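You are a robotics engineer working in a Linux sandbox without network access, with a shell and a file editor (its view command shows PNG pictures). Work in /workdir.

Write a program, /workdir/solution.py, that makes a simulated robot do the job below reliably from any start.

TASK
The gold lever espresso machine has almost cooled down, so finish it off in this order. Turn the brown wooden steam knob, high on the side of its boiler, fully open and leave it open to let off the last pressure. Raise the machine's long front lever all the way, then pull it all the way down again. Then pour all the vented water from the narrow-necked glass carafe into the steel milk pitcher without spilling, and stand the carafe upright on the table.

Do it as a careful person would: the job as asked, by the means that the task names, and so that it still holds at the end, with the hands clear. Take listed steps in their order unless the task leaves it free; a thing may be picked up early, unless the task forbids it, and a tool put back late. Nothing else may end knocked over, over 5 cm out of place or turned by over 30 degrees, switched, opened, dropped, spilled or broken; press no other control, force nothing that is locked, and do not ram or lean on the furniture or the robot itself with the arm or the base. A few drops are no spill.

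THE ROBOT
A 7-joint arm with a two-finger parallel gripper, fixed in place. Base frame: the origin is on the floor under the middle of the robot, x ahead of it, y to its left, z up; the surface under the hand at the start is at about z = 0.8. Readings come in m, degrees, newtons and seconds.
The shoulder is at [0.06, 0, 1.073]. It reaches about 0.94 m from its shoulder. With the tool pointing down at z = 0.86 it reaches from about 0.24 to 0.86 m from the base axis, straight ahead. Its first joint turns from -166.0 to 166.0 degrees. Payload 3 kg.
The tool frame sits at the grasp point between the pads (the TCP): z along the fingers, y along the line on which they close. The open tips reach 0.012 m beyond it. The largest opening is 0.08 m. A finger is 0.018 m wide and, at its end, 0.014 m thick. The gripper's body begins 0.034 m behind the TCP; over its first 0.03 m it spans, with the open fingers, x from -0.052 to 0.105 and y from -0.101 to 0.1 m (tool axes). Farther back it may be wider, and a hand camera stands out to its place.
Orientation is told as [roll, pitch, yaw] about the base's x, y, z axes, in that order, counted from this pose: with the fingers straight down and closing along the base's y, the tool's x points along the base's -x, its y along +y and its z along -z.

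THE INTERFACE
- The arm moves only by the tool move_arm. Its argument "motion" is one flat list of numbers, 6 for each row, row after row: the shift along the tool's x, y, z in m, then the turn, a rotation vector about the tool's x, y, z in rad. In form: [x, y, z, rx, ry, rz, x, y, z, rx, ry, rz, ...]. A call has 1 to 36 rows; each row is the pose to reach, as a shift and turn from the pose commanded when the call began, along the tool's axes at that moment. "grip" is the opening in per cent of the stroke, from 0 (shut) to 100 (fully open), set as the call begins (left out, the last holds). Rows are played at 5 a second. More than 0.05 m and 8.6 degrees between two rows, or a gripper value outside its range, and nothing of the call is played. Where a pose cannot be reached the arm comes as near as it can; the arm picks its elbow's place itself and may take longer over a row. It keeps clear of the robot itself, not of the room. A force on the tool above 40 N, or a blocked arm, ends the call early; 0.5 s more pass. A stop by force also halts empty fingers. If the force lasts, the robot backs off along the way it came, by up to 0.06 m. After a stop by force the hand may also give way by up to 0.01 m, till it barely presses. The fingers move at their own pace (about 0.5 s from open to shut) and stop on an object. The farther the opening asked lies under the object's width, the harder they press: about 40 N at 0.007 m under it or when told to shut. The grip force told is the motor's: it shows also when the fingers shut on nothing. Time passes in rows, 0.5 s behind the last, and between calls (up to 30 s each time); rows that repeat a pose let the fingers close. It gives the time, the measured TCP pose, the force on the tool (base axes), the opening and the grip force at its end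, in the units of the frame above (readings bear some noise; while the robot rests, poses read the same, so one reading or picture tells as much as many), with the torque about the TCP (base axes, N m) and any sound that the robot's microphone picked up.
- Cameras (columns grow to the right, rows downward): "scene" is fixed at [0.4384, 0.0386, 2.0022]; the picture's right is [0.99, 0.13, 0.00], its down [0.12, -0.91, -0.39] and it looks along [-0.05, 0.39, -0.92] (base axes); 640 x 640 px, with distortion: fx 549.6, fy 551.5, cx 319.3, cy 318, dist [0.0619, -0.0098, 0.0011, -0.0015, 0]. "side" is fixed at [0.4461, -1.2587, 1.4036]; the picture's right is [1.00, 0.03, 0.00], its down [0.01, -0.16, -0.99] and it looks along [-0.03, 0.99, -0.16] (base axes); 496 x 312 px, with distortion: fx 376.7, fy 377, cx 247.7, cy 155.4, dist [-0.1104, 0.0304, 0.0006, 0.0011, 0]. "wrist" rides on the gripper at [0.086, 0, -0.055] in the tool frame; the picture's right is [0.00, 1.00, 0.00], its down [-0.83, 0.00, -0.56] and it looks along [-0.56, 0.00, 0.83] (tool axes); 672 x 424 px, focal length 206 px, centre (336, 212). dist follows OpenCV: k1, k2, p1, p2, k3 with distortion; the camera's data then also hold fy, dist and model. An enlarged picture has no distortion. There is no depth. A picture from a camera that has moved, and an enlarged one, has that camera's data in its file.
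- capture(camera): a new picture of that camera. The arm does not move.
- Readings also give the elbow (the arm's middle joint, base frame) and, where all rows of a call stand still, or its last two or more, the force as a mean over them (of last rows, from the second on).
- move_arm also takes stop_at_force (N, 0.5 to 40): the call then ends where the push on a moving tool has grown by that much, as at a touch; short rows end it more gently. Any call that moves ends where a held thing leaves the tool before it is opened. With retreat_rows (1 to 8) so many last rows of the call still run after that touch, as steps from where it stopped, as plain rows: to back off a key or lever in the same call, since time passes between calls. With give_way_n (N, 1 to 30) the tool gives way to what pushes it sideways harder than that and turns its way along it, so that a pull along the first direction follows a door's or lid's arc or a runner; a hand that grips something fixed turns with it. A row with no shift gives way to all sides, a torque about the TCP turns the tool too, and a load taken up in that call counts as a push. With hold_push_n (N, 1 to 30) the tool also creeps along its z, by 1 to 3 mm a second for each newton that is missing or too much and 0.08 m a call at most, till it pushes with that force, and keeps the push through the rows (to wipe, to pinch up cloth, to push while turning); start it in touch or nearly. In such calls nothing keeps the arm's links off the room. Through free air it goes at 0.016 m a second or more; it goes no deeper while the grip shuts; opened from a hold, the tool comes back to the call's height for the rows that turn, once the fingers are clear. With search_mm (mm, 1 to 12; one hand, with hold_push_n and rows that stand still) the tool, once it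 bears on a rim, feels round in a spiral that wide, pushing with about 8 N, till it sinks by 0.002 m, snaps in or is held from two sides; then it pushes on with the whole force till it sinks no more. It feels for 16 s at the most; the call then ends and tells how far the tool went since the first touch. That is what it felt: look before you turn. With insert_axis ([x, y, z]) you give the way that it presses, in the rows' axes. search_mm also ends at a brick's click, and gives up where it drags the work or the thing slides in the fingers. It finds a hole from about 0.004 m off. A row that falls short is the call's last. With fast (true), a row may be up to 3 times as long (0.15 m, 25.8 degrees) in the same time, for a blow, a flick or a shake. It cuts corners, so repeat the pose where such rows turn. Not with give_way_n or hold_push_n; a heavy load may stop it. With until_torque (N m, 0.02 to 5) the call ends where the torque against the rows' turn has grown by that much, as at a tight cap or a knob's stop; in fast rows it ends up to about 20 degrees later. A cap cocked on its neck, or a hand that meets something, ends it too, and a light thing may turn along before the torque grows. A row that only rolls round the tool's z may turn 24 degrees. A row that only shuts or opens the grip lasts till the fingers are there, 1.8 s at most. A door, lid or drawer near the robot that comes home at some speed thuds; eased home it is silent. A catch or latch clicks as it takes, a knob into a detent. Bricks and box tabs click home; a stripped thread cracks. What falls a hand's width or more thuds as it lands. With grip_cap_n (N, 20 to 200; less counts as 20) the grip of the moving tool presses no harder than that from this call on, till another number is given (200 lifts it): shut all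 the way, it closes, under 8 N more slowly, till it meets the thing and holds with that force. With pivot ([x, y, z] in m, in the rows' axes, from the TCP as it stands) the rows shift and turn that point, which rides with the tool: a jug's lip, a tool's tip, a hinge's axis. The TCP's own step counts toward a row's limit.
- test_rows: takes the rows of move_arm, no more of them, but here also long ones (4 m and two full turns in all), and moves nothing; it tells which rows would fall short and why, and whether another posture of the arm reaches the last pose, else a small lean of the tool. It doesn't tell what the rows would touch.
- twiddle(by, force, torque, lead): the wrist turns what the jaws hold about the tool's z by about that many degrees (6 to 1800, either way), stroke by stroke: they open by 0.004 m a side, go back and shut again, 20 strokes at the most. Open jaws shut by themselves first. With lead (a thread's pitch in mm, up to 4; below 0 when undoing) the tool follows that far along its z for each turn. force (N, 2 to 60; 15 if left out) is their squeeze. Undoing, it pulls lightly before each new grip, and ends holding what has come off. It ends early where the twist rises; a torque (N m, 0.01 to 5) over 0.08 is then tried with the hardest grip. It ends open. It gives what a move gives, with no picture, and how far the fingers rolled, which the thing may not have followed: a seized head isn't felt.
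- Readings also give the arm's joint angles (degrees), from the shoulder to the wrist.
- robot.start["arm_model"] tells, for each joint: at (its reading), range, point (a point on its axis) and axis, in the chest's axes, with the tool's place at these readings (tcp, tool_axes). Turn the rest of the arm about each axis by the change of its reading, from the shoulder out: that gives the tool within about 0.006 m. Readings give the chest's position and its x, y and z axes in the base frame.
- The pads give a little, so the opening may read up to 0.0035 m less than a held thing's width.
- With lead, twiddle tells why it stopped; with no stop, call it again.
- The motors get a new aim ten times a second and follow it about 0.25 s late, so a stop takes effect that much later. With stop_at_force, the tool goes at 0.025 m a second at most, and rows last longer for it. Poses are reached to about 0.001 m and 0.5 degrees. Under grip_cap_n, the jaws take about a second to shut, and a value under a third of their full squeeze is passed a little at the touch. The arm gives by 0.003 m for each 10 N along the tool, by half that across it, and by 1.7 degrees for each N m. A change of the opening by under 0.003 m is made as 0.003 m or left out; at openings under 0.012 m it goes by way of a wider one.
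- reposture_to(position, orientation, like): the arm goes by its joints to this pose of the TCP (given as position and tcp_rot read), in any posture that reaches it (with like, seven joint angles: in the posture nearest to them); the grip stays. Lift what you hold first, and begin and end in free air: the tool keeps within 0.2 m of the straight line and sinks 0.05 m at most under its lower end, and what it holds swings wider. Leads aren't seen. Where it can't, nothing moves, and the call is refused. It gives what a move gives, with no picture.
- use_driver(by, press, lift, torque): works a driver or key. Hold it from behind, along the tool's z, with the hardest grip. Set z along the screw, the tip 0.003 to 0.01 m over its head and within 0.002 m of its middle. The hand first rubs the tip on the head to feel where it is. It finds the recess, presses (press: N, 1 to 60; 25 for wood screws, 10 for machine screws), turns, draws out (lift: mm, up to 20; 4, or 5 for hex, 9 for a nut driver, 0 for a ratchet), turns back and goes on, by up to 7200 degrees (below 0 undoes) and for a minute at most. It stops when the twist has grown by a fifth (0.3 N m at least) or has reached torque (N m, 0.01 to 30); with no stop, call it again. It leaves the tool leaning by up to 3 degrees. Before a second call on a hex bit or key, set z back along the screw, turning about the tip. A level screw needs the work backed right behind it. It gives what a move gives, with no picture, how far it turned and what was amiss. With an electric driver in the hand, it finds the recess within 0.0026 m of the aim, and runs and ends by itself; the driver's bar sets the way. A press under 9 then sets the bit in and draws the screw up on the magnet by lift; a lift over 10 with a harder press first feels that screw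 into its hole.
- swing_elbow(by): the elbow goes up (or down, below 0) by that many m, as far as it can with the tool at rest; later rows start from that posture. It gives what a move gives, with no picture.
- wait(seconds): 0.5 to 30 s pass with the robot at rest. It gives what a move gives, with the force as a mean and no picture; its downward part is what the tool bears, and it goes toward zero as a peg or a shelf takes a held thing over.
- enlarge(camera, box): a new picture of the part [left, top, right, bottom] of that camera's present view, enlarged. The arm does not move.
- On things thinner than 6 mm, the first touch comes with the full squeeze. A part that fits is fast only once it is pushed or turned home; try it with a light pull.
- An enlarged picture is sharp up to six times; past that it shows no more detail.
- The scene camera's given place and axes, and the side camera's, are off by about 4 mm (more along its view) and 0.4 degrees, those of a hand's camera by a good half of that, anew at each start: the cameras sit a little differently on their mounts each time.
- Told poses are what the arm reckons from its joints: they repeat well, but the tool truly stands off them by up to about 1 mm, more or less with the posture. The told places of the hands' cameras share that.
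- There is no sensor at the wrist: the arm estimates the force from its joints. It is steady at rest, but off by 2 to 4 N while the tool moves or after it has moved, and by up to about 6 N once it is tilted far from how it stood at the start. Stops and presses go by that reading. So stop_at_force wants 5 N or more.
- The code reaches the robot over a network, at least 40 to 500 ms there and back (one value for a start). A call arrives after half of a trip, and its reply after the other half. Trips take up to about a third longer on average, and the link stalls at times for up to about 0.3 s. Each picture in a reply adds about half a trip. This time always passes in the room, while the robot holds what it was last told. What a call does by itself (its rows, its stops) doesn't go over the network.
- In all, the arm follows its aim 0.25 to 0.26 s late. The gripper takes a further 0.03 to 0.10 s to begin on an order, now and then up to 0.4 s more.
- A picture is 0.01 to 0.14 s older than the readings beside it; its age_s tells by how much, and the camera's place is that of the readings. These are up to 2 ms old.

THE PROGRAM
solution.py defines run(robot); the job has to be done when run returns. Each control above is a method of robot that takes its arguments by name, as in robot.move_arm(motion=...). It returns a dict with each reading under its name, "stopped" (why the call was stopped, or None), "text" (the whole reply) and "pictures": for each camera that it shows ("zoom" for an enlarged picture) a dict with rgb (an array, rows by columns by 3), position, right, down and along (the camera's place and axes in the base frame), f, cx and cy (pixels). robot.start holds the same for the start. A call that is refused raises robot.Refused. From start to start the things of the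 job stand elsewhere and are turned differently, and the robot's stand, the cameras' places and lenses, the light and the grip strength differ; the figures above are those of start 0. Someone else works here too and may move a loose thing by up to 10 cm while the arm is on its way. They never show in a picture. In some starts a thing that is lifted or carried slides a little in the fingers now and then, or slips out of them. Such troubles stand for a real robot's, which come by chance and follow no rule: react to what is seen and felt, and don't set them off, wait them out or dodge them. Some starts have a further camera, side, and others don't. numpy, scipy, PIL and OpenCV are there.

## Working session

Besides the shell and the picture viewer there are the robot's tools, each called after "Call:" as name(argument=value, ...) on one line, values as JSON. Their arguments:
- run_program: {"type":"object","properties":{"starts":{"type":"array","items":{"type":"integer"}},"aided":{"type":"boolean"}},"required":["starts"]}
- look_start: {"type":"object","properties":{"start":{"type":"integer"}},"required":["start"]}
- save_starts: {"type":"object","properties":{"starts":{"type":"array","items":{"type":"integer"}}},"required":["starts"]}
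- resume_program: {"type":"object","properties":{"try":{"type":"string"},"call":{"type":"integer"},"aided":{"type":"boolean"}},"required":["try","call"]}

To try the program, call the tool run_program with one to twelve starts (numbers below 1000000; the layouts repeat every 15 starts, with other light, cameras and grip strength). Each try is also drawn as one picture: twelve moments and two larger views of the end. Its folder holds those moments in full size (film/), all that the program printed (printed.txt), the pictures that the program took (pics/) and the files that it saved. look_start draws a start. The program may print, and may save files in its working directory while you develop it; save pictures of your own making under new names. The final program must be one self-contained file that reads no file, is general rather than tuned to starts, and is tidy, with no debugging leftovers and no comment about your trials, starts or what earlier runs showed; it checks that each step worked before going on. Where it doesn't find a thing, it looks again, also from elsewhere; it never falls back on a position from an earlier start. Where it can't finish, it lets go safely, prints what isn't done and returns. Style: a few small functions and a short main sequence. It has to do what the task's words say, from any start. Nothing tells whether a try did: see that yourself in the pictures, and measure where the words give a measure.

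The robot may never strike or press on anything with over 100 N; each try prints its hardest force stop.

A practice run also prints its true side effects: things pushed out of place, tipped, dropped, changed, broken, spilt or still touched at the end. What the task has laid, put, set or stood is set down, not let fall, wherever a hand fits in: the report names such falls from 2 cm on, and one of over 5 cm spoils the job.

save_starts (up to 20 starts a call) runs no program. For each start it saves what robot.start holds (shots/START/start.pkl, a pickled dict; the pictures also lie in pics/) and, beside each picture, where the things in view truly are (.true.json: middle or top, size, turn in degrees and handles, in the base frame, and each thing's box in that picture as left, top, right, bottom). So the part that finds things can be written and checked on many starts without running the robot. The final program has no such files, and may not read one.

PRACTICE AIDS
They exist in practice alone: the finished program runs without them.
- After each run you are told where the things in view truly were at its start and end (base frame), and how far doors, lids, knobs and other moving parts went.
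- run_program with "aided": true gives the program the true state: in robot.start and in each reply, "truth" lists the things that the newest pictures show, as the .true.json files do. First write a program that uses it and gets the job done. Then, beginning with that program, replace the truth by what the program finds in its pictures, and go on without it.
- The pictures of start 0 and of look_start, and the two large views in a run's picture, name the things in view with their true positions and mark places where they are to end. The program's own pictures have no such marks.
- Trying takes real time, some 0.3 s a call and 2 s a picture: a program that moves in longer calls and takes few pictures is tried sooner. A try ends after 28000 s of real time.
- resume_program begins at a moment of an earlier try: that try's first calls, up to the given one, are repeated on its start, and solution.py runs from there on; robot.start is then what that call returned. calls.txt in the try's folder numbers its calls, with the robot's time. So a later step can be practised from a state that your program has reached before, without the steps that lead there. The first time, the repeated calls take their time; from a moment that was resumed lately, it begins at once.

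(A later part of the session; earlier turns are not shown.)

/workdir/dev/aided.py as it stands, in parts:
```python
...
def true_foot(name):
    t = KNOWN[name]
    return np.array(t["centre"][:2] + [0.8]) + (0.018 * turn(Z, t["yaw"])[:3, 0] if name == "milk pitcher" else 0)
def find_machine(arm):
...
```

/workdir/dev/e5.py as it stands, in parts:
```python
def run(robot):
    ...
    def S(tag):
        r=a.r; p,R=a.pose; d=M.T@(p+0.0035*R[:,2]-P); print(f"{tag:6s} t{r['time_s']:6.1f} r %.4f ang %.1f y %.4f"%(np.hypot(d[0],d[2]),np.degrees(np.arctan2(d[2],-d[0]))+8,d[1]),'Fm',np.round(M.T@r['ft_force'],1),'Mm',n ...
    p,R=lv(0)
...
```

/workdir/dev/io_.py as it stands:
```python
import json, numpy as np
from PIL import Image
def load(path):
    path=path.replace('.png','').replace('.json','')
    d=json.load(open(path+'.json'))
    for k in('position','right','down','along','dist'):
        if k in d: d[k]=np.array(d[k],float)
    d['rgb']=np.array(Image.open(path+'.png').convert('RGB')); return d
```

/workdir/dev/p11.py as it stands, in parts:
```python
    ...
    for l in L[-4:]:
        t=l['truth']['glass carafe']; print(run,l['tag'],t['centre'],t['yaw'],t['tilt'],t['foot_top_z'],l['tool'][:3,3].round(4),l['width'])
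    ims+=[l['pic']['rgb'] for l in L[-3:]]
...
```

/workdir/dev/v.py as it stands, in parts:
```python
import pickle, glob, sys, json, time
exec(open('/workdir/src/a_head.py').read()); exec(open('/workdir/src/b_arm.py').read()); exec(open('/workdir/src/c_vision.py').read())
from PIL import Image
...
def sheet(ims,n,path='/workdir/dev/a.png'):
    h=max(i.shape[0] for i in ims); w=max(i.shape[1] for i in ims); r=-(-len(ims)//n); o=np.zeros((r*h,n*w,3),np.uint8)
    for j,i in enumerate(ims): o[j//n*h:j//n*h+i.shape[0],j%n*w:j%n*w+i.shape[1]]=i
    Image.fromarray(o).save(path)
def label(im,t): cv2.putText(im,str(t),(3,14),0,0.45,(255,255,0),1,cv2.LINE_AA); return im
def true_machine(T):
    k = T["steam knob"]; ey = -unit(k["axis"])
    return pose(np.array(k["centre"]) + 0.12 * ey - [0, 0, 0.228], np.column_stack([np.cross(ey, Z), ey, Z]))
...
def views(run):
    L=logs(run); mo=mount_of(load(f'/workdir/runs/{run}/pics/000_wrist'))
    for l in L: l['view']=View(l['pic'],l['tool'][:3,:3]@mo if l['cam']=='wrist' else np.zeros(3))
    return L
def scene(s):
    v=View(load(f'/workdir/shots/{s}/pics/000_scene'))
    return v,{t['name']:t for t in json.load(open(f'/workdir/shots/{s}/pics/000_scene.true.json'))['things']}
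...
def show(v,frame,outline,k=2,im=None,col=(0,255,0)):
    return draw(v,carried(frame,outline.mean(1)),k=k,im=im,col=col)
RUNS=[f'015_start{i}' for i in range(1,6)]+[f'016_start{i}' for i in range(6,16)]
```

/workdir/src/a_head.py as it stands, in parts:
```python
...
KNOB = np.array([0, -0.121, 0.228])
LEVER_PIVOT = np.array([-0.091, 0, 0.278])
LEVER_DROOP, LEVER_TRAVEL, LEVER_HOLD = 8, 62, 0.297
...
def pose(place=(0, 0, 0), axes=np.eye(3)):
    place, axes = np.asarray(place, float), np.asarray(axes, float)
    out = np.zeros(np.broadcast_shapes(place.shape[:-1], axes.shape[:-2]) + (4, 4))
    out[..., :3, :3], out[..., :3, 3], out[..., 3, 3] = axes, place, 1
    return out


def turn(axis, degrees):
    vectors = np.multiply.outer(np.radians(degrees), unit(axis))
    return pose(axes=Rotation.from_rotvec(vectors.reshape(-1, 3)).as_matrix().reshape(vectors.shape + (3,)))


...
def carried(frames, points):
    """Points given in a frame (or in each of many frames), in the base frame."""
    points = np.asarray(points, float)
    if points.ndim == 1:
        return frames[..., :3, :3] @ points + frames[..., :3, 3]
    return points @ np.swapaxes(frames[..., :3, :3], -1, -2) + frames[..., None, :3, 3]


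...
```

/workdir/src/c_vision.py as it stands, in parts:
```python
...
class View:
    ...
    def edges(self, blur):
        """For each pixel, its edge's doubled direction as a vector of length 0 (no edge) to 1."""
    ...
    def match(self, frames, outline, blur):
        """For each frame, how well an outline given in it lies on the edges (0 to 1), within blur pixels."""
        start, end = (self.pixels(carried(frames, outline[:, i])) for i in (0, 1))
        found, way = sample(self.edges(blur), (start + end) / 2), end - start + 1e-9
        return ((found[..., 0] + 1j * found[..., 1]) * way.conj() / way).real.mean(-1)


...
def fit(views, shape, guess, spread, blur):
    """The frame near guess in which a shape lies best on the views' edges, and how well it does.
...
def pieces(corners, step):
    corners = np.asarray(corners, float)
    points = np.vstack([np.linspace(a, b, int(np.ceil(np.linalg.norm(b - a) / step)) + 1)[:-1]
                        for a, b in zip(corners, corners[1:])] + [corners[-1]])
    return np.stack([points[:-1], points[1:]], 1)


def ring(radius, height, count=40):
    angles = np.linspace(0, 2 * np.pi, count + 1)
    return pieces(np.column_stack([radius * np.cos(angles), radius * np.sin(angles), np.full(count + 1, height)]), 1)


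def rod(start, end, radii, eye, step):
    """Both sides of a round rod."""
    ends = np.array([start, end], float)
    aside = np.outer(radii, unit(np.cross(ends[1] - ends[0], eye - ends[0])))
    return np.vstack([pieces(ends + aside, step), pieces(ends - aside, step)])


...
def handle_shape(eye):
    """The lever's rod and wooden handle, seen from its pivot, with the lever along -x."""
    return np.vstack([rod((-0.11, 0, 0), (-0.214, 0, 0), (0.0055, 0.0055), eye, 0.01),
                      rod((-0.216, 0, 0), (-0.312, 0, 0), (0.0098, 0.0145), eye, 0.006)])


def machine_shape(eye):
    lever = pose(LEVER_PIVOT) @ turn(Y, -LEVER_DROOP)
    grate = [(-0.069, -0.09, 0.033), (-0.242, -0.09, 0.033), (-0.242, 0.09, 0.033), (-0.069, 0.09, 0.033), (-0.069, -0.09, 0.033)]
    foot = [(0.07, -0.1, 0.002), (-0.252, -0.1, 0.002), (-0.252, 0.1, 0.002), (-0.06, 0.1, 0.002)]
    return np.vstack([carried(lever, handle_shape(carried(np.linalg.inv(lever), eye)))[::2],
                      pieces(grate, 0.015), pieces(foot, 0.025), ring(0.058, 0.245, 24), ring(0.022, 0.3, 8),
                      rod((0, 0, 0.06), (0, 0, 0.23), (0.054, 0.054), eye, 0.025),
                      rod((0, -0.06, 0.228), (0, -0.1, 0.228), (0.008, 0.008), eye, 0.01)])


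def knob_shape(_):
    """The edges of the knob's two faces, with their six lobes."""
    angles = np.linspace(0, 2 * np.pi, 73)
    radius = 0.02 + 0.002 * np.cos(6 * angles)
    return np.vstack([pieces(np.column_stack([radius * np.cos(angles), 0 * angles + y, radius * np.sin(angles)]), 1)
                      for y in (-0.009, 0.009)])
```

View /workdir/dev/a.png

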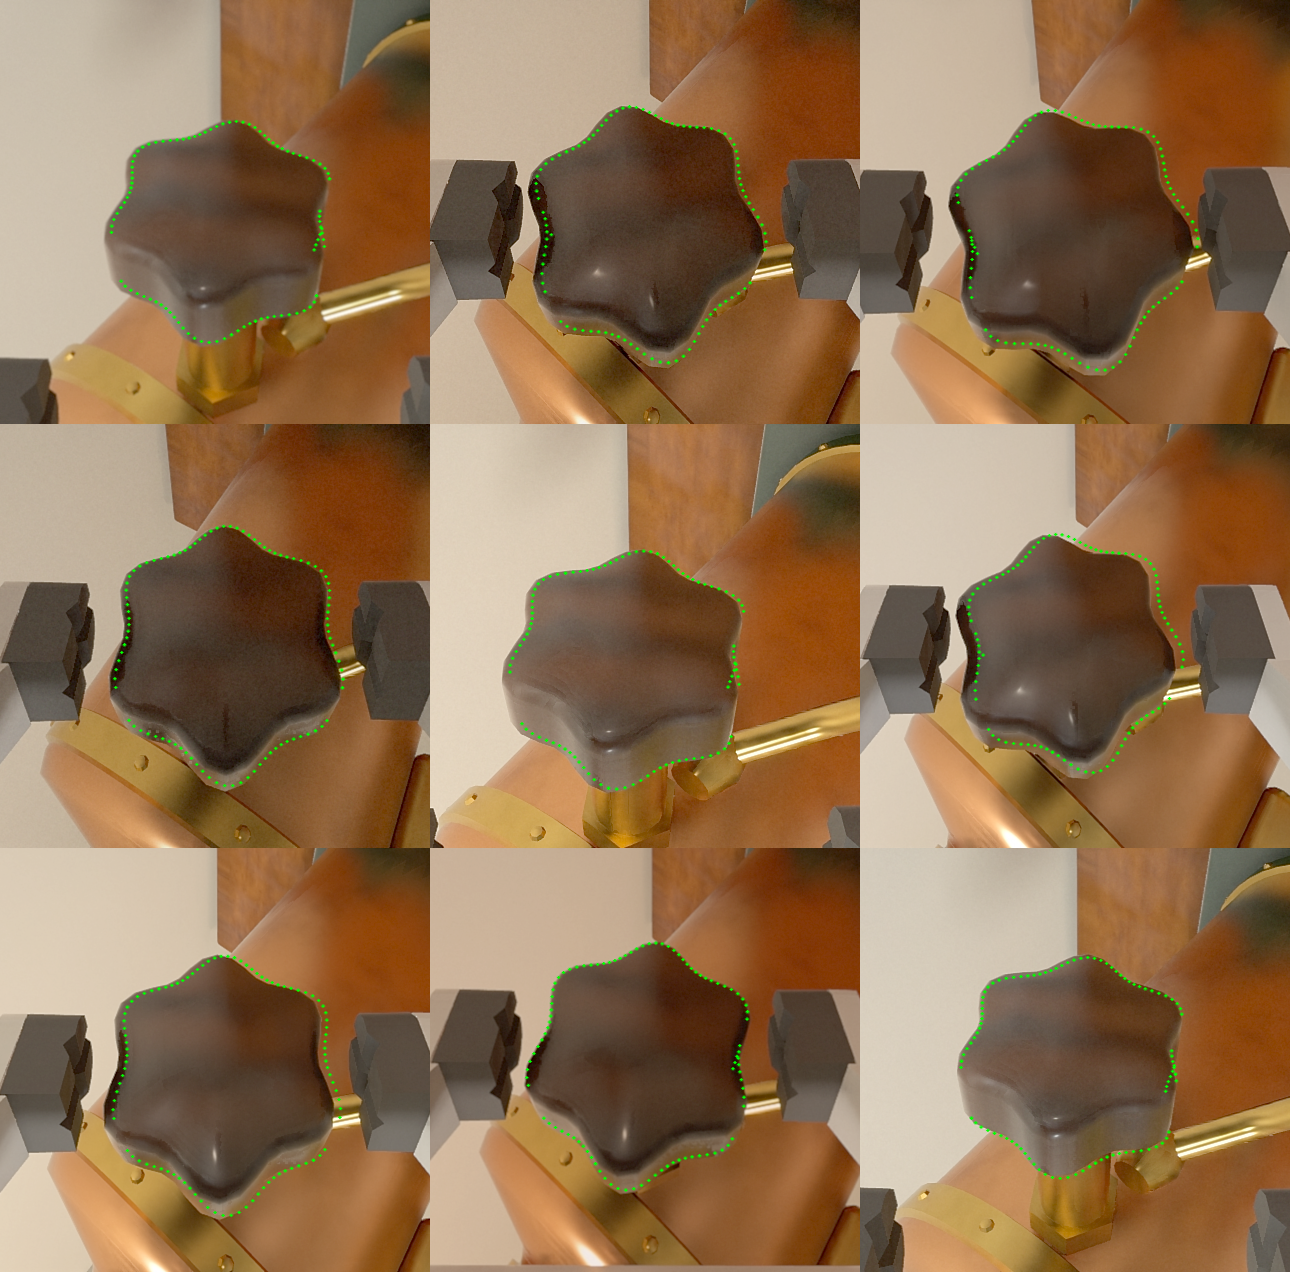

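```bash
cd /workdir && python - <<'E'
s=open('src/c_vision.py').read()
i=s.index('def knob_shape')
s=s[:i]+'''def knob_shape(eye):
    """The six-lobed knob: the inner edge of the flanks that face the camera, and the outer edge of the rest."""
    angles = np.linspace(0, 2 * np.pi, 97)
    radius = 0.0194 + 0.0018 * np.cos(6 * angles)
    edge = pieces(np.column_stack([radius * np.cos(angles), 0 * angles, radius * np.sin(angles)]), 1)
    seen = (np.cross(Y, edge[:, 1] - edge[:, 0]) * (eye - edge[:, 0])).sum(1) > 0
    return edge + np.where(seen, 0.008, -0.0057)[:, None, None] * Y
'''
open('src/c_vision.py','w').write(s)
E
cat > dev/q.py <<'E'
exec(open('/workdir/dev/v.py').read())
np.set_printoptions(precision=1)
rng=np.random.default_rng(0)
def see(v,knob,spread):
    f,sc=max((fit([v],knob_shape,knob@turn(-Y,a),[spread]*3+[0,7,0],max(spread/2,0.001)) for a in (0,20,40)),key=lambda x:x[1])
    e=np.linalg.inv(knob)@f
    return pose(f[:3,3],knob[:3,:3]),np.degrees(np.arctan2(e[2,0],e[0,0])),sc
for r in RUNS:
    L=views(r); K=[l for l in L if l['tag']=='knob']
    tk=true_machine(K[0]['truth'])@pose(KNOB)
    knob=tk@pose(rng.normal(0,.003,3))@turn(Z,rng.normal(0,.5))
    knob,a,sc=see(K[0]['view'],knob,0.004); o=[f"{carried(np.linalg.inv(tk),knob[:3,3])*1000} {a:.1f} {sc:.2f}"]
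    knob,a,sc=see(K[1]['view'],knob,0.002); o+=[f"{carried(np.linalg.inv(tk),knob[:3,3])*1000} {a:.1f} {sc:.2f}"]
    E=[]
    for l in K[2:]:
        k,a,sc=see(l['view'],knob,0.001); E.append(((a-l['truth']['steam knob']['now']+30)%60-30,sc,1000*np.linalg.norm(k-knob)))
    E=np.array(E); print(r[4:],*o,E[:,0],round(E[:,1].min(),2),E[:,2].max().round(1),sep=' | ')
E
python dev/q.py
```

```text
start1 | [-0.3 -1.5  1.7] 0.0 0.82 | [-0.4 -1.3  1.1] 0.1 0.84 | [-0.1  0.4  0.2 -0.2  0.4  0.4 -0.2  0.2 -0.2 -0.6  0.3  0.6  0.1  0.   0.3] | 0.81 | 0.7
start2 | [-0.6 -1.8  0.7] 0.1 0.75 | [-0.4 -2.3  1. ] -0.2 0.80 | [-0.3  0.1 -0.2 -0.   0.1 -0.1 -0.1 -0.1  0.1  0.2 -0.2 -0.  -0.2 -0.1] | 0.77 | 0.7
start3 | [-1.3  0.5  0. ] -0.0 0.81 | [-1.2  0.1  0.6] -0.7 0.83 | [-0.3 -0.7  0.2 -0.2  0.1  0.1 -0.1 -0.   0.3 -0.3 -0.6  0.1 -0.  -0.   0. ] | 0.8 | 0.7
start4 | [ 0.3 -1.4  1.4] 0.7 0.80 | [ 0.2 -1.1  1.5] 0.4 0.84 | [0.4 0.4 0.6 0.7 0.6 0.4 0.5 0.6] | 0.82 | 0.7
start5 | [-0.8 -0.2  1.3] -0.4 0.84 | [-0.6 -0.6  1.3] 0.0 0.83 | [ 0.  -0.2 -0.4 -0.1 -0.  -0.3 -0.5  0.2 -0.2  0.1 -0.1 -0.3 -0.1] | 0.84 | 0.6
start6 | [ 0.4 -1.4  0. ] 0.2 0.71 | [ 0.2 -1.   1.1] 0.1 0.79 | [ 0.1  0.1 -0.1 -0.1  0.1  0.2  0.2  0. ] | 0.76 | 0.3
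start7 | [-0.1 -0.6  0.7] -0.1 0.82 | [ 0.1 -1.   0.8] 0.1 0.85 | [-0.3 -0.2 -0.  -0.4 -0.1 -0.2 -0.3 -0.4 -0.3 -0.4 -0.6 -0.2 -0.4  0.1 -0.3] | 0.8 | 0.5
start8 | [-0.3 -1.6  1.7] 0.1 0.81 | [-0.3 -1.7  1.8] 0.0 0.83 | [-0.1 -0.1  0.   0.3  0.  -0.1 -0.2 -0.1  0.2 -0.3  0.1] | 0.8 | 0.4
start9 | [ 0.8 -1.9  2. ] -0.1 0.83 | [ 0.5 -2.   2.2] 0.0 0.86 | [-0.1 -0.2  0.1  0.2  0.3  0.  -0.3  0.1  0.1 -0.3  0.3 -0.  -0. ] | 0.82 | 0.6
start10 | [-0.2 -2.2  1.5] -0.4 0.76 | [-0.1 -2.   1.3] -0.1 0.76 | [-0.2 -0.2 -0.   0.2 -0.6 -0.  -0.3 -0.3 -0.3 -0.3 -0.2 -0.6 -0.  -0.2] | 0.75 | 0.5
start11 | [ 0.8 -1.2  1.6] 0.3 0.85 | [ 0.8 -1.2  1.2] 0.2 0.86 | [ 0.1 -0.1  0.2  0.   0.1  0.3 -0.   0.   0.5  0.1  0.1  0.1  0.4  0.5] | 0.83 | 0.5
start12 | [-1.6 -1.8  0.6] -0.5 0.79 | [-1.6 -1.7  0.4] -0.1 0.84 | [ 0.1 -0.1 -0.3 -0.1 -0.2 -0.2 -0.5  0.  -0.1  0.1 -0.4 -0.3 -0. ] | 0.78 | 0.4
start13 | [-0.5 -0.8  0.4] -0.3 0.83 | [-0.5 -1.2  0.7] -0.0 0.81 | [ 0.3 -0.4 -0.1 -0.3 -0.  -0.1  0.2 -0.1 -0.1  0.   0.1 -0.3  0.1] | 0.83 | 0.5
start14 | [-1.1 -1.9  0.4] -0.4 0.75 | [-0.8 -2.1  0.8] -0.5 0.77 | [-0.5  0.  -0.1 -0.3 -0.2 -0.3 -0.5 -0.3 -0.2 -0.5 -0.3 -0.3 -0.3 -0.3] | 0.76 | 0.8
start15 | [ 0.2 -0.8  0.4] -0.4 0.80 | [ 0.3 -0.9  0.8] -0.1 0.83 | [-0.1 -0.1 -0.6  0.1 -0.   0.1 -0.3  0.  -0.1 -0.3 -0.1 -0.2 -0.2  0.  -0.1] | 0.81 | 0.4
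```

```bash
cd /workdir && sed -i 's/radius = 0.0194 + 0.0018/radius = 0.0197 + 0.0018/' src/c_vision.py && cat > dev/q.py <<'E'
exec(open('/workdir/dev/v.py').read())
np.set_printoptions(precision=1)
print({(t['steam knob']['now'],abs(t['brew lever']['now'])) for t in (scene(s)[1] for s in range(75)) if 'steam knob' in t})
rng=np.random.default_rng(0); ims=[]
for r in RUNS:
    L=views(r); K=[l for l in L if l['tag']=='lever']
    T0=L[0]['truth']; T1=[l for l in L if l['tag']=='survey'][-1]['truth']
    mv=[np.linalg.norm(np.subtract(T0[n]['centre'],T1[n]['centre'])).round(3) for n in('glass carafe','milk pitcher','steam knob') if n in T0]
    m=true_machine(K[0]['truth']); o=[]
    H=carried(pose(LEVER_PIVOT)@turn(Y,-LEVER_DROOP),-LEVER_HOLD*X)
    for l in K[:1]:
        g=m@pose(rng.normal(0,1,3)*[.002,.002,.001])@turn(Z,rng.normal(0,.6))
        f,sc=fit([l['view']],machine_shape,g,[.004,.004,.002,0,0,1],0.003); e=np.linalg.inv(m)@f
        o.append(f"{(carried(e,H)-H)*1000} {(carried(e,LEVER_PIVOT)-LEVER_PIVOT)*1000} {sc:.2f}")
    print(r[4:],*o,mv,sep=' | ')
    if len(ims)<4:
        for l in K: ims.append(show(l['view'],m,machine_shape(carried(np.linalg.inv(m),l['view'].eye)),k=1.4))
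sheet(ims,2)
E
python dev/q.py
```

```text
{(0.0, 0.0)}
start1 | [-0.2 -0.9  4.6] [-0.2  0.8  4.6] 0.57 | [np.float64(0.0), np.float64(0.0), np.float64(0.001)]
start2 | [-4.2 -0.9  4.6] [-4.2 -1.1  4.6] 0.52 | [np.float64(0.0), np.float64(0.0), np.float64(0.001)]
start3 | [-1.4 -1.   3.3] [-1.4  1.1  3.3] 0.59 | [np.float64(0.0), np.float64(0.0), np.float64(0.0)]
start4 | [-5.9 -1.8  3. ] [-5.9 -1.   3. ] 0.58 | [np.float64(0.0), np.float64(0.0), np.float64(0.0)]
start5 | [-0.6  0.5  4.5] [-0.6  0.7  4.5] 0.58 | [np.float64(0.0), np.float64(0.0), np.float64(0.0)]
start6 | [-2.8 -1.   3.7] [-2.8 -1.1  3.7] 0.56 | [np.float64(0.0), np.float64(0.0), np.float64(0.0)]
start7 | [-1.1 -0.1  5.4] [-1.1  0.2  5.4] 0.58 | [np.float64(0.0), np.float64(0.0), np.float64(0.0)]
start8 | [-3.9 -2.1  3.7] [-3.9 -1.5  3.7] 0.56 | [np.float64(0.0), np.float64(0.0), np.float64(0.001)]
start9 | [-2.1 -0.7  6.4] [-2.1 -2.8  6.4] 0.58 | [np.float64(0.0), np.float64(0.0), np.float64(0.001)]
start10 | [-3.9 -0.8  3.4] [-3.9 -0.5  3.4] 0.56 | [np.float64(0.0), np.float64(0.0), np.float64(0.0)]
start11 | [-1.9 -0.4  4.3] [-1.9 -1.1  4.3] 0.60 | [np.float64(0.0), np.float64(0.0), np.float64(0.0)]
start12 | [-0.4 -0.1  2.9] [-0.4 -0.9  2.9] 0.59 | [np.float64(0.0), np.float64(0.0), np.float64(0.0)]
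start13 | [-2.1 -0.8  2.9] [-2.1  0.9  2.9] 0.61 | [np.float64(0.0), np.float64(0.0), np.float64(0.0)]
start14 | [-4.4 -0.9  2.7] [-4.4 -0.9  2.7] 0.52 | [np.float64(0.0), np.float64(0.0), np.float64(0.0)]
start15 | [-2.5 -0.1  4.1] [-2.5  1.   4.1] 0.60 | [np.float64(0.0), np.float64(0.0), np.float64(0.0)]
```

View /workdir/dev/a.png

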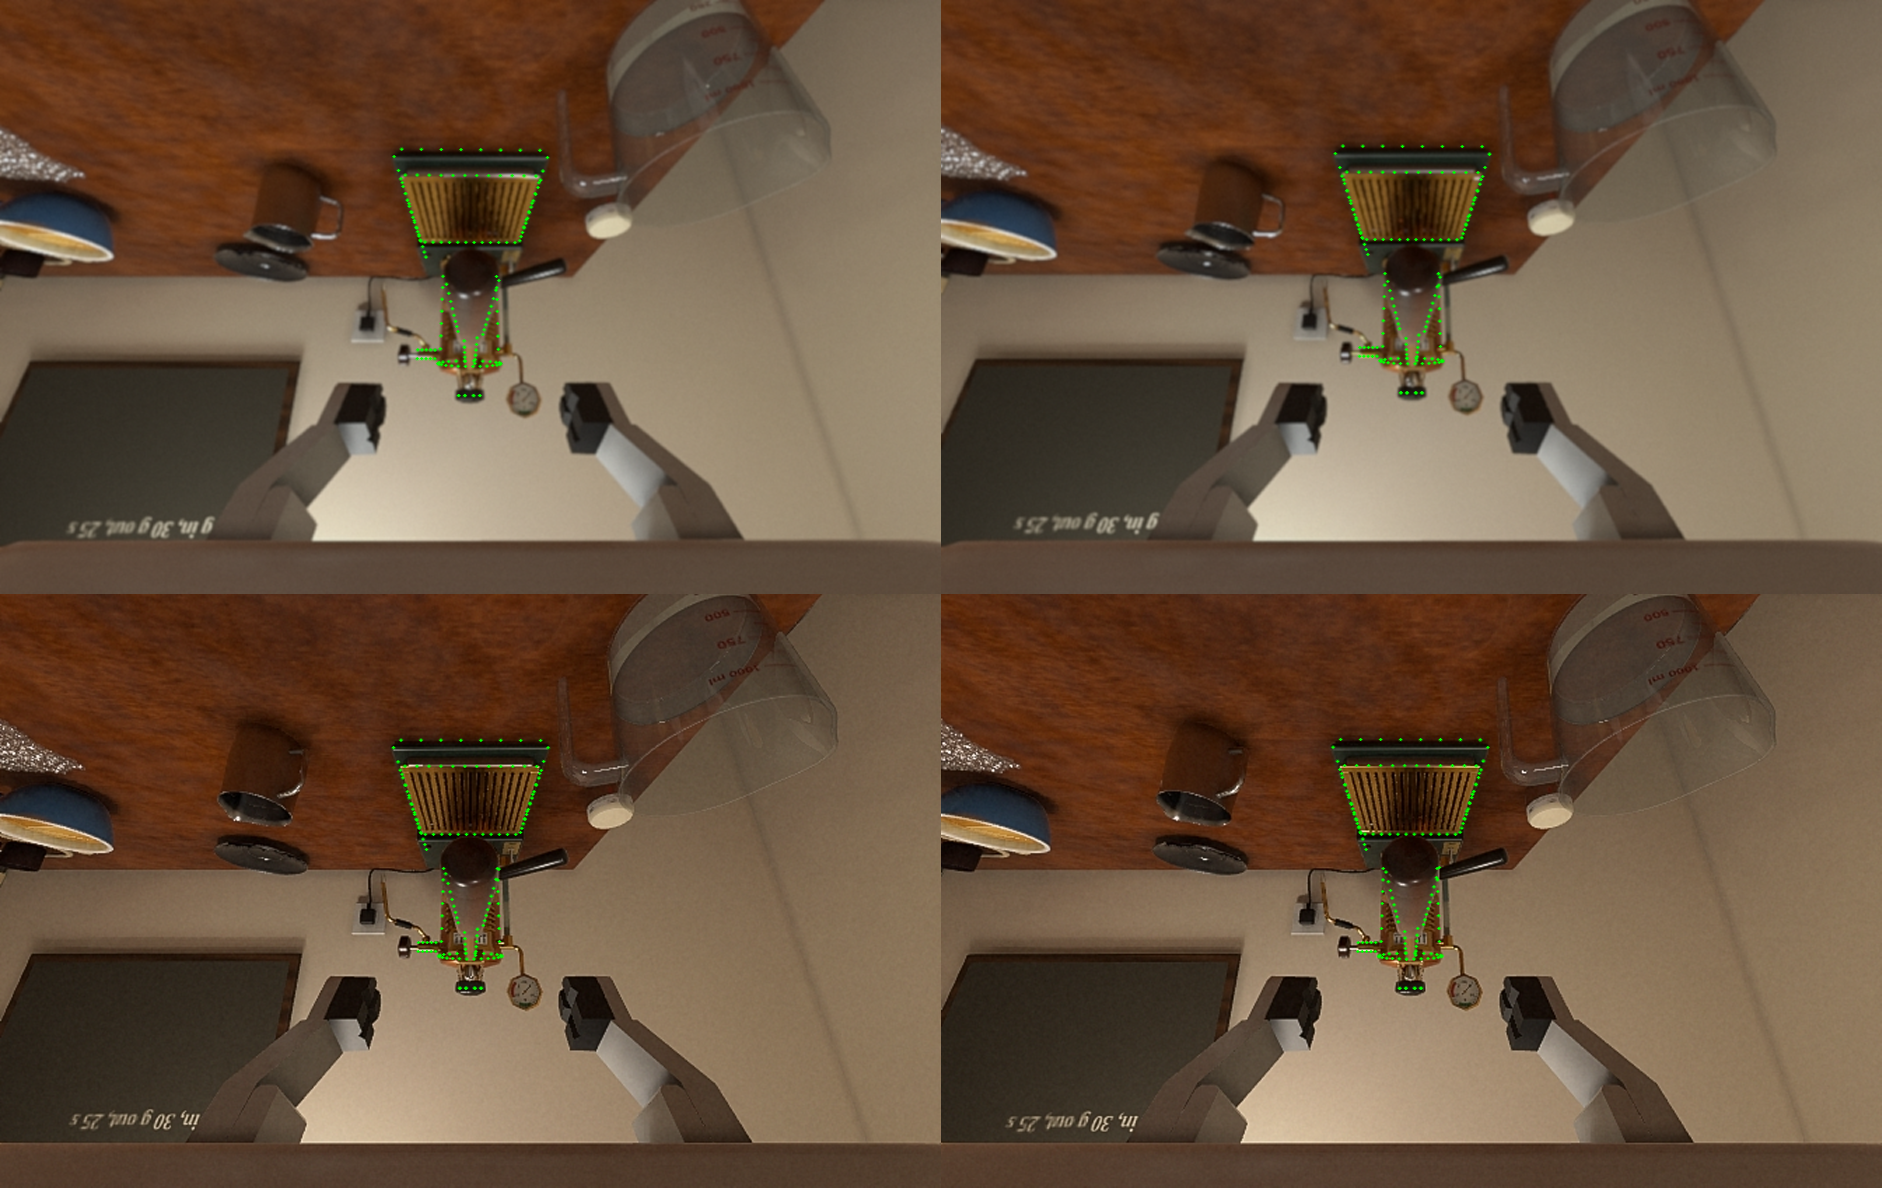

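```bash
cd /workdir && cat > dev/q.py <<'E'
exec(open('/workdir/dev/v.py').read())
D=[]
for r in RUNS:
    L=views(r)
    for l in L:
        if l['cam']=='wrist' and not l['zoom'] and l['tag'] in('machine','lever','survey'):
            v=l['view']; v.edges(0.7); v.maps={k:x for k,x in v.maps.items()}; v.maps[0]=None; D.append((v,true_machine(l['truth'])))
print(len(D))
def sc(f): return np.mean([v.match(m[None],f(carried(np.linalg.inv(m),v.eye)),0.7)[0] for v,m in D])
def scan(name,f,A,B):
    S=np.array([[sc(lambda e:f(a/1000,b/1000,e)) for b in B] for a in A])
    pk=(S==ndimage.maximum_filter(S,3)); o=np.argsort(-(S*pk).ravel())[:3]
    print(name,[(int(A[i//len(B)]),int(B[i%len(B)]),round(float(S.ravel()[i]),2)) for i in o])
R=lambda a,b,s=2:np.arange(a,b+1,s)
scan('front edges x,z',lambda a,b,e:pieces([(a,-0.08,b),(a,0.08,b)],0.015),R(-262,-232),R(0,40))
scan('side edges y,z',lambda a,b,e:pieces([(-0.24,-a,b),(-0.07,-a,b)],0.015),R(80,108),R(0,40))
scan('rear side y,z',lambda a,b,e:pieces([(0.06,-a,b),(-0.05,-a,b)],0.015),R(80,108),R(0,50))
scan('grate back x,z',lambda a,b,e:pieces([(a,-0.08,b),(a,0.0,b)],0.015),R(-80,-58),R(26,40))
scan('dome r,z',lambda a,b,e:ring(a,b,24),R(50,62,1),R(236,254))
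scan('cap r,z',lambda a,b,e:ring(a,b,12),R(16,28,1),R(280,312))
scan('boiler',lambda a,b,e:rod((0,0,0.06),(0,0,0.23),(a,a),e,0.025),R(48,60,1),[0])
scan('valve r,z',lambda a,b,e:rod((0,-0.06,b),(0,-0.1,b),(a,a),e,0.01),R(4,11,1),R(224,232,1))
E
python dev/q.py
```

```text
75
front edges x,z [(-242, 28, 0.84), (-248, 8, 0.8), (-246, 14, 0.77)]
side edges y,z [(90, 30, 0.77), (98, 8, 0.72), (84, 18, 0.65)]
rear side y,z [(100, 40, 0.66), (106, 22, 0.6), (84, 6, 0.06)]
grate back x,z [(-68, 34, 0.83), (-80, 26, -0.13), (-80, 30, 0.01)]
dome r,z [(53, 254, 0.29), (50, 236, 0.02), (50, 240, 0.06)]
cap r,z [(19, 308, 0.44), (17, 306, 0.44), (16, 312, 0.44)]
boiler [(55, 0, 0.4), (48, 0, 0.18), (50, 0, 0.25)]
valve r,z [(5, 232, 0.57), (4, 225, 0.52), (4, 226, 0.51)]
```

```bash
cd /workdir && python - <<'E'
s=open('src/c_vision.py').read()
i=s.index('def machine_shape'); j=s.index('def knob_shape')
s=s[:i]+'''def machine_shape(eye):
    """The lever, the drip tray's grate, the base, the boiler with its dome, and the valve."""
    lever = pose(LEVER_PIVOT) @ turn(Y, -LEVER_DROOP)
    front = [(-0.068, -0.09, 0.033), (-0.242, -0.09, 0.029), (-0.242, 0.09, 0.029), (-0.068, 0.09, 0.033)]
    foot = [(-0.06, -0.098, 0.008), (-0.248, -0.098, 0.008), (-0.248, 0.098, 0.008), (-0.06, 0.098, 0.008)]
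    return np.vstack([carried(lever, handle_shape(carried(np.linalg.inv(lever), eye)))[::2],
                      pieces(front + front[:1], 0.015), pieces(foot, 0.025), ring(0.058, 0.245, 24),
                      pieces([(0.06, -0.1, 0.04), (-0.05, -0.1, 0.04)], 0.02), ring(0.019, 0.308, 8),
                      rod((0, 0, 0.06), (0, 0, 0.23), (0.055, 0.055), eye, 0.025),
                      rod((0, -0.06, 0.228), (0, -0.1, 0.228), (0.007, 0.007), eye, 0.01)])


'''+s[j:]
open('src/c_vision.py','w').write(s)
E
cat > dev/q.py <<'E'
exec(open('/workdir/dev/v.py').read())
np.set_printoptions(precision=1)
rng=np.random.default_rng(0); ims=[]
H=carried(pose(LEVER_PIVOT)@turn(Y,-LEVER_DROOP),-LEVER_HOLD*X)
for r in RUNS:
    L=views(r); K=[l for l in L if l['tag']=='lever']; M=[l for l in L if l['tag']=='machine' and l['cam']=='wrist']; N=[l for l in L if l['tag']=='knob']
    m=true_machine(K[0]['truth']); o=[]
    g=m@pose(rng.normal(0,1,3)*[.012,.012,.003])@turn(Z,rng.normal(0,1.2))
    f,sc=fit([M[0]['view']],machine_shape,g,[.012,.012,.004,0,0,1.5],0.006); e=np.linalg.inv(m)@f
    o.append(f"{(carried(e,KNOB)-KNOB)*1000} {sc:.2f}")
    k=f@pose(KNOB)
    kf,sc=max((fit([N[0]['view']],knob_shape,k@turn(-Y,a),[.004]*3+[0,7,0],0.002) for a in (0,20,40)),key=lambda x:x[1])
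    k=pose(kf[:3,3],k[:3,:3]); e=np.linalg.inv(m)@k@pose(-KNOB)
    o.append(f"{(carried(e,KNOB)-KNOB)*1000} {sc:.2f}")
    k2,sc=fit([K[0]['view']],lambda eye:machine_shape(eye+KNOB)-KNOB,k,[0,.001,0,0,0,1],0.002); e=np.linalg.inv(m)@k2@pose(-KNOB)
    o.append(f"{(carried(e,H)-H)*1000} {(carried(e,LEVER_PIVOT)-LEVER_PIVOT)*1000} {sc:.2f}")
    k2,sc=fit([K[0]['view'],M[0]['view']],machine_shape,k@pose(-KNOB),[.002,.002,.002,0,0,1],0.002); e=np.linalg.inv(m)@k2
    o.append(f"{(carried(e,H)-H)*1000} {(carried(e,LEVER_PIVOT)-LEVER_PIVOT)*1000} {sc:.2f}")
    print(r[4:],*o,sep=' | ')
E
python dev/q.py
```

```text
start1 | [-1.3 -0.8  1.8] 0.57 | [-0.3  0.5  0.9] 0.82 | [-0.9 -1.1  0.9] [-0.9  0.4  0.9] 0.59 | [-1.1 -0.9  2.7] [-1.1  0.   2.7] 0.58
start2 | [ 0.3 -1.1  2. ] 0.52 | [-0.6  0.4 -0.2] 0.75 | [-0.9 -1.3 -0.2] [-0.9 -0.6 -0.2] 0.55 | [ 0.3 -1.5  1.4] [ 0.3 -0.5  1.4] 0.55
start3 | [-2.6 -1.   0.5] 0.54 | [-0.6  1.9 -0.9] 0.81 | [-1.6 -1.3 -0.9] [-1.7  1.3 -0.9] 0.63 | [-1.6 -1.4 -0.1] [-1.7  0.8 -0.1] 0.58
start4 | [ 0.9 -2.2 -1.9] 0.60 | [ 0.9 -0.1  0.6] 0.79 | [ 0.4 -2.3  0.6] [ 0.4 -1.1  0.6] 0.63 | [ 1.7 -2.5 -0.1] [ 1.7 -1.8 -0.1] 0.61
start5 | [-0.1  0.5  2.9] 0.59 | [0.  1.4 0.5] 0.84 | [-0.4 -0.4  0.5] [-0.4  0.6  0.5] 0.57 | [0.5 0.1 3.4] [0.5 0.5 3.4] 0.60
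start6 | [ 1.5  0.8 -0.5] 0.58 | [ 0.9 -0.  -0.9] 0.70 | [ 1.1 -0.5 -0.9] [ 1.1 -0.9 -0.9] 0.56 | [ 1.2 -1.2  1.4] [ 1.2 -0.7  1.4] 0.58
start7 | [-1.6  0.4  3.1] 0.55 | [ 0.6  0.8 -0.2] 0.81 | [ 0.  -0.3 -0.2] [ 0.   1.  -0.2] 0.57 | [-0.4 -0.3  4.5] [-0.4  0.6  4.5] 0.59
start8 | [ 0.2 -1.3  1.9] 0.56 | [-0.3 -0.9  0.9] 0.80 | [-0.5 -2.3  0.9] [-0.5 -1.8  0.9] 0.59 | [-0.2 -2.3  2.2] [-0.2 -1.7  2.2] 0.58
start9 | [ 0.5 -0.5  4.2] 0.58 | [0.8 0.3 1.2] 0.83 | [ 0.6 -1.5  1.2] [ 0.6 -1.   1.2] 0.59 | [ 2.  -1.   4.9] [ 2.  -0.6  4.9] 0.59
start10 | [-0.3 -2.1  2.7] 0.53 | [ 0.5 -0.6  0.6] 0.76 | [ 0.3 -1.1  0.6] [ 0.3 -0.6  0.6] 0.58 | [ 0.6 -1.2  2. ] [ 0.6 -0.9  2. ] 0.56
start11 | [ 1.7 -1.9 -1. ] 0.58 | [1.5 0.4 0.6] 0.85 | [ 1.4 -1.1  0.6] [ 1.4 -0.9  0.6] 0.62 | [ 2.5 -0.9  1.5] [ 2.5 -1.   1.5] 0.61
start12 | [0.5 1.  2.3] 0.55 | [-0.8 -0.1 -0.4] 0.80 | [-0.8 -1.  -0.4] [-0.8 -0.8 -0.4] 0.61 | [ 0.8 -0.7  2.3] [ 0.8 -0.7  2.3] 0.59
start13 | [-2.  -2.4  2.8] 0.59 | [ 0.2  0.6 -0.5] 0.82 | [-0.3 -0.7 -0.5] [-0.3  0.7 -0.5] 0.63 | [-0.4 -0.4  1.9] [-0.4  0.1  1.9] 0.61
start14 | [-1.7 -1.8 -0.4] 0.52 | [-0.3 -0.3 -0.6] 0.75 | [-0.2 -0.5 -0.6] [-0.2 -0.8 -0.6] 0.56 | [0.1 0.  0.5] [ 0.1 -1.1  0.5] 0.54
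start15 | [-1.3 -2.   2.7] 0.55 | [ 1.   0.7 -0.5] 0.79 | [ 0.5 -0.6 -0.5] [ 0.5  0.8 -0.5] 0.60 | [ 0.9 -0.3  2.5] [0.9 0.6 2.5] 0.59
```

```bash
cd /workdir && cat > dev/q.py <<'E'
exec(open('/workdir/dev/v.py').read())
ims=[]
for r in (RUNS[1],RUNS[7],RUNS[11]):
    L=views(r); K=[l for l in L if l['tag']=='survey' and not l['zoom']]
    for l in (K[0],K[2],K[3]):
        im=l['view'].rgb.copy()
        if l['cam']=='scene': im=cv2.resize(im,(424,424),interpolation=cv2.INTER_AREA)
        ims.append(im)
sheet(ims,3)
E
python dev/q.py
```

```text
(no output)
```

View /workdir/dev/a.png

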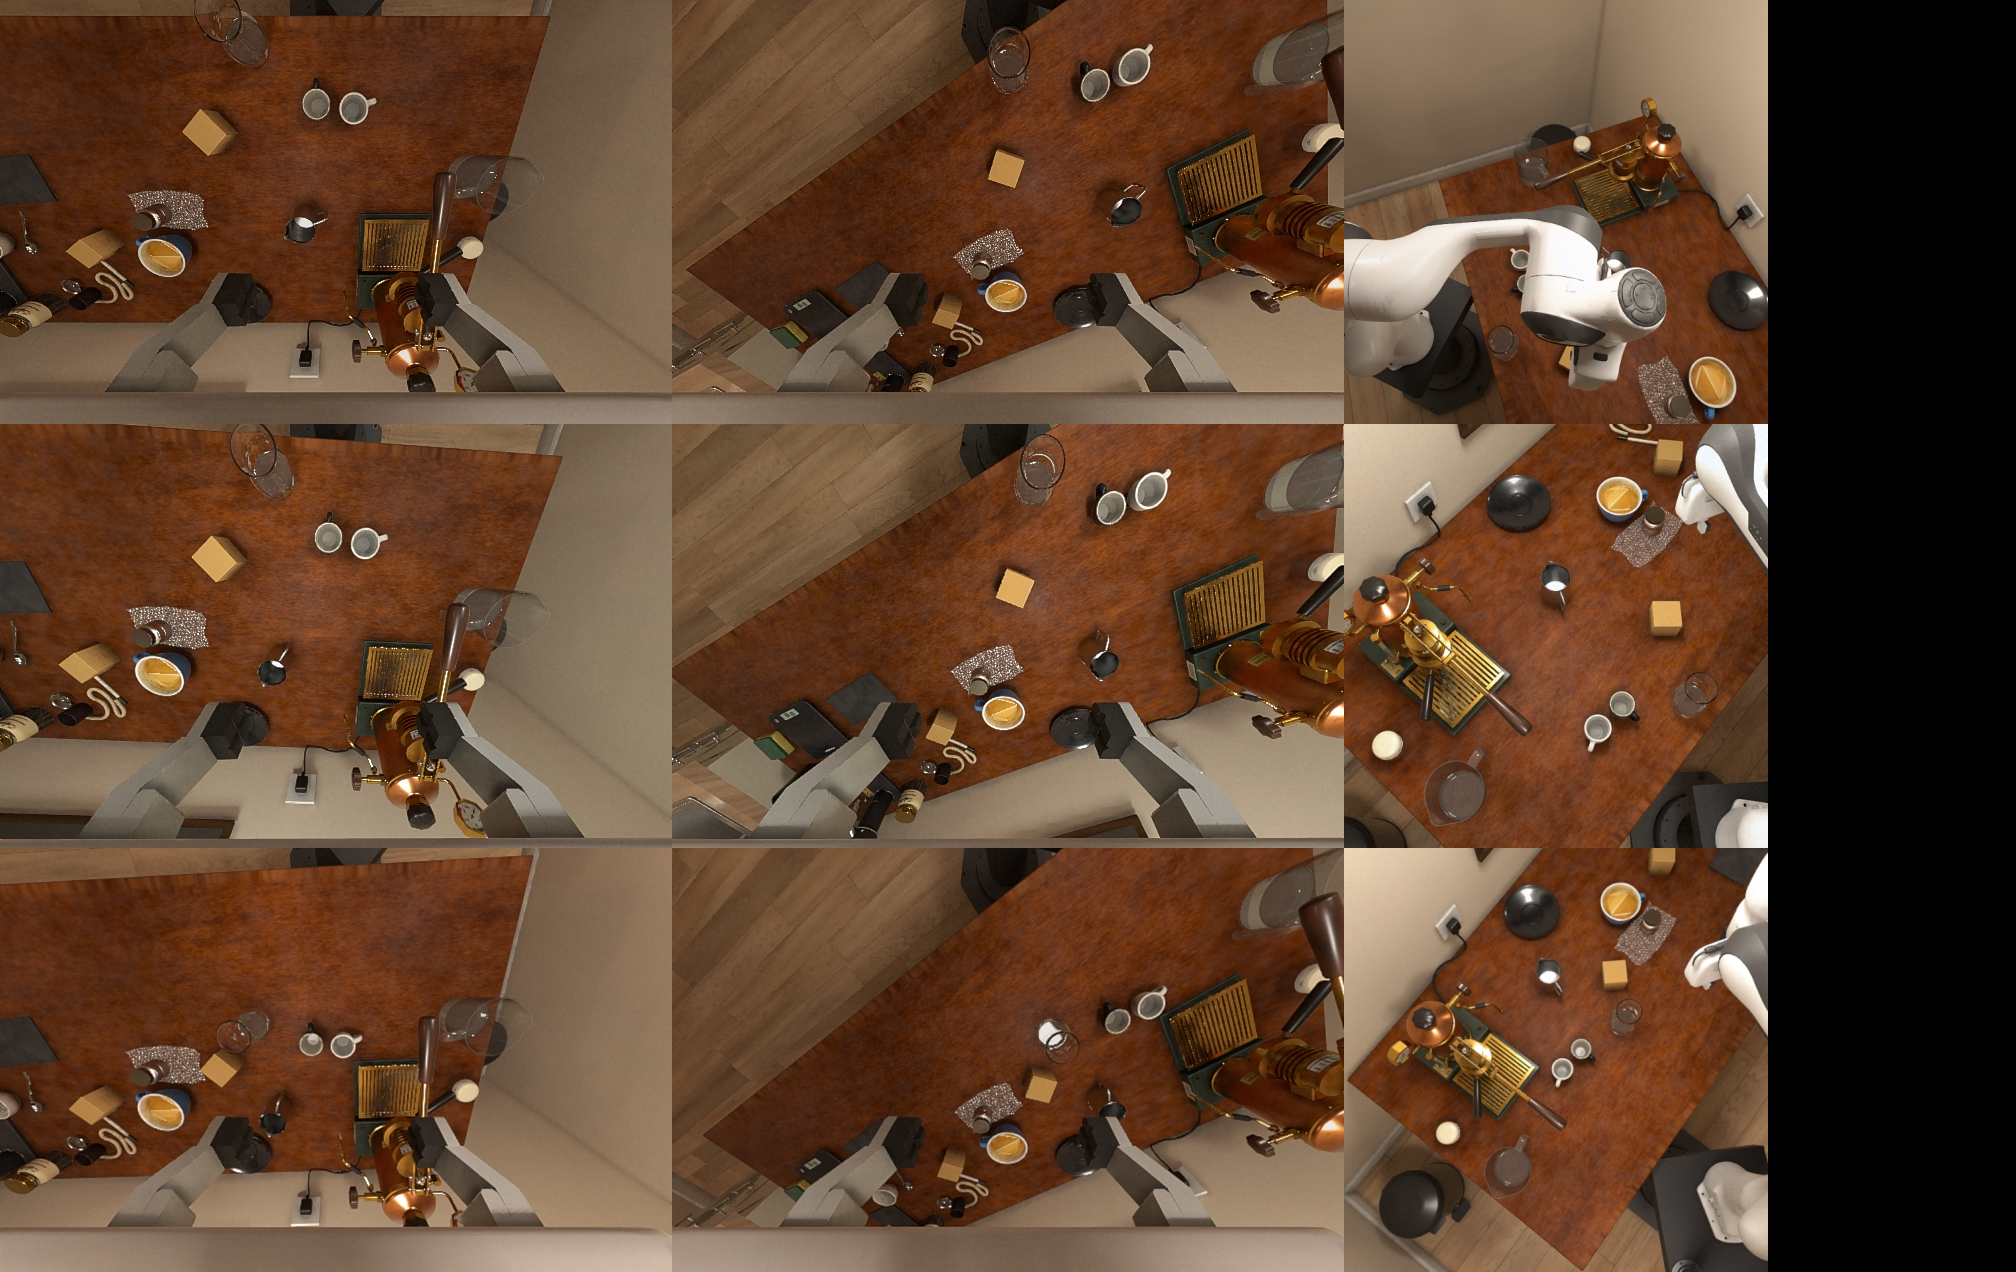

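```bash
cd /workdir && cat >> dev/v.py <<'E'
def foot(T,name):
    t=T[name]; return np.array(t["centre"][:2]+[0.8])+(0.018*turn(Z,t["yaw"])[:3,0] if name=="milk pitcher" else 0)
E
cat > dev/q.py <<'E'
exec(open('/workdir/dev/v.py').read())
np.set_printoptions(precision=1)
def peaks(vs,outline,P,blur,how):
    S=np.array([v.match(pose(P.reshape(-1,3)),outline,blur).reshape(P.shape[:2]) for v in vs])
    M=how(S,0); pk=(M==ndimage.maximum_filter(M,15)); o=np.argsort(-(M*pk).ravel())[:4]
    return [(P.reshape(-1,3)[i],M.ravel()[i],S.reshape(len(vs),-1)[:,i]) for i in o]
for r in RUNS:
    L=views(r); K=[l for l in L if l['tag']=='survey' and not l['zoom'] and l['cam']=='wrist']; vs=[l['view'] for l in K]; T=K[-1]['truth']
    m=true_machine(T); az=np.degrees(np.arctan2(m[1,3],m[0,3])); c=carried(turn(Z,az-22),(0.55,0,0.8)); g=np.arange(-.55,.55,.004)
    P=c+np.stack([*np.meshgrid(g,g),np.zeros((len(g),len(g)))],-1); t=time.time(); o=[]
    for name,ol in(('glass carafe',ring(0.036,0.139,32)),('milk pitcher',ring(0.0365,0.095,32))):
        pk=peaks(vs,ol,P,1,np.mean)
        o.append(f"{(pk[0][0]-foot(T,name))[:2]*1000} "+' '.join(f"{s[0]:.2f}/{s[1]:.2f}" for p,_,s in pk[:3]))
    print(r[4:],*o,round(time.time()-t,1),sep=' | ')
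E
python dev/q.py
```

```text
start1 | [482.7 143.5] 0.44/0.40 0.26/0.54 0.32/0.29 | [-2.4 -1.6] 0.50/0.59 0.50/0.46 0.44/0.42 | 1.2
start2 | [-0.3 -1.5] 0.25/0.61 0.41/0.40 0.49/0.14 | [ 0.1 -0.5] 0.64/0.65 0.39/0.45 0.39/0.42 | 1.1
start3 | [-3.6 -1.4] 0.47/0.54 0.44/0.46 0.29/0.36 | [-5.7  1.3] 0.61/0.62 0.50/0.42 0.35/0.47 | 1.0
start4 | [ 1.3 -3. ] 0.63/0.46 0.41/0.45 0.25/0.41 | [-4.1 -3.2] 0.55/0.58 0.43/0.41 0.28/0.45 | 1.1
start5 | [-0.8 -0.6] 0.64/0.65 0.43/0.43 0.30/0.27 | [-2.5 -0.6] 0.55/0.63 0.49/0.43 0.19/0.71 | 1.0
start6 | [ 344.7 -106.8] 0.44/0.44 0.42/0.43 0.15/0.48 | [-1.4 -0.9] 0.56/0.63 0.43/0.39 0.51/0.24 | 1.0
start7 | [-1.6  0.8] 0.65/0.51 0.38/0.39 0.31/0.28 | [  89.3 -213. ] 0.49/0.43 0.73/0.07 0.35/0.43 | 1.1
start8 | [-1.3  0.4] 0.46/0.60 0.42/0.40 0.48/0.13 | [-0.9 -0.2] 0.65/0.71 0.42/0.42 0.46/0.35 | 1.1
start9 | [652.7 -34.5] 0.43/0.40 0.24/0.32 0.31/0.25 | [0.5 1.9] 0.44/0.61 0.48/0.41 0.43/0.44 | 1.0
start10 | [ 174.8 -402.4] 0.41/0.38 0.42/0.37 0.28/0.26 | [-199.4 -144.7] 0.52/0.40 0.34/0.46 0.39/0.40 | 1.0
start11 | [0.4 1.8] 0.58/0.31 0.42/0.41 0.30/0.31 | [-1.5 -0.9] 0.56/0.48 0.45/0.42 0.42/0.43 | 1.0
start12 | [4.4 0.6] 0.48/0.39 0.43/0.41 0.27/0.33 | [ 187.2 -224.3] 0.48/0.40 0.42/0.41 0.34/0.43 | 1.0
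start13 | [0.4 2.6] 0.24/0.60 0.42/0.42 0.29/0.30 | [-3.4  2.9] 0.57/0.54 0.51/0.39 0.44/0.42 | 1.0
start14 | [-1.6 -2.4] 0.46/0.37 0.41/0.39 0.20/0.40 | [-3.  -3.4] 0.63/0.40 0.41/0.45 0.38/0.36 | 1.0
start15 | [1.4 0.8] 0.59/0.59 0.41/0.38 0.28/0.36 | [ 0.9 -3.5] 0.51/0.53 0.47/0.44 0.32/0.48 | 1.1
```

```bash
cd /workdir && cat > dev/q.py <<'E'
exec(open('/workdir/dev/v.py').read())
ims=[]
for r in RUNS:
    L=views(r); K=[l for l in L if l['tag']=='survey' and l['zoom']]
    row=[label(cv2.resize(l['view'].rgb[:,124:548],(240,240),interpolation=cv2.INTER_AREA),r[9:]) for l in K]
    ims+=row+[np.zeros((240,240,3),np.uint8)]*(4-len(row))
sheet(ims,8)
E
python dev/q.py
```

```text
(no output)
```

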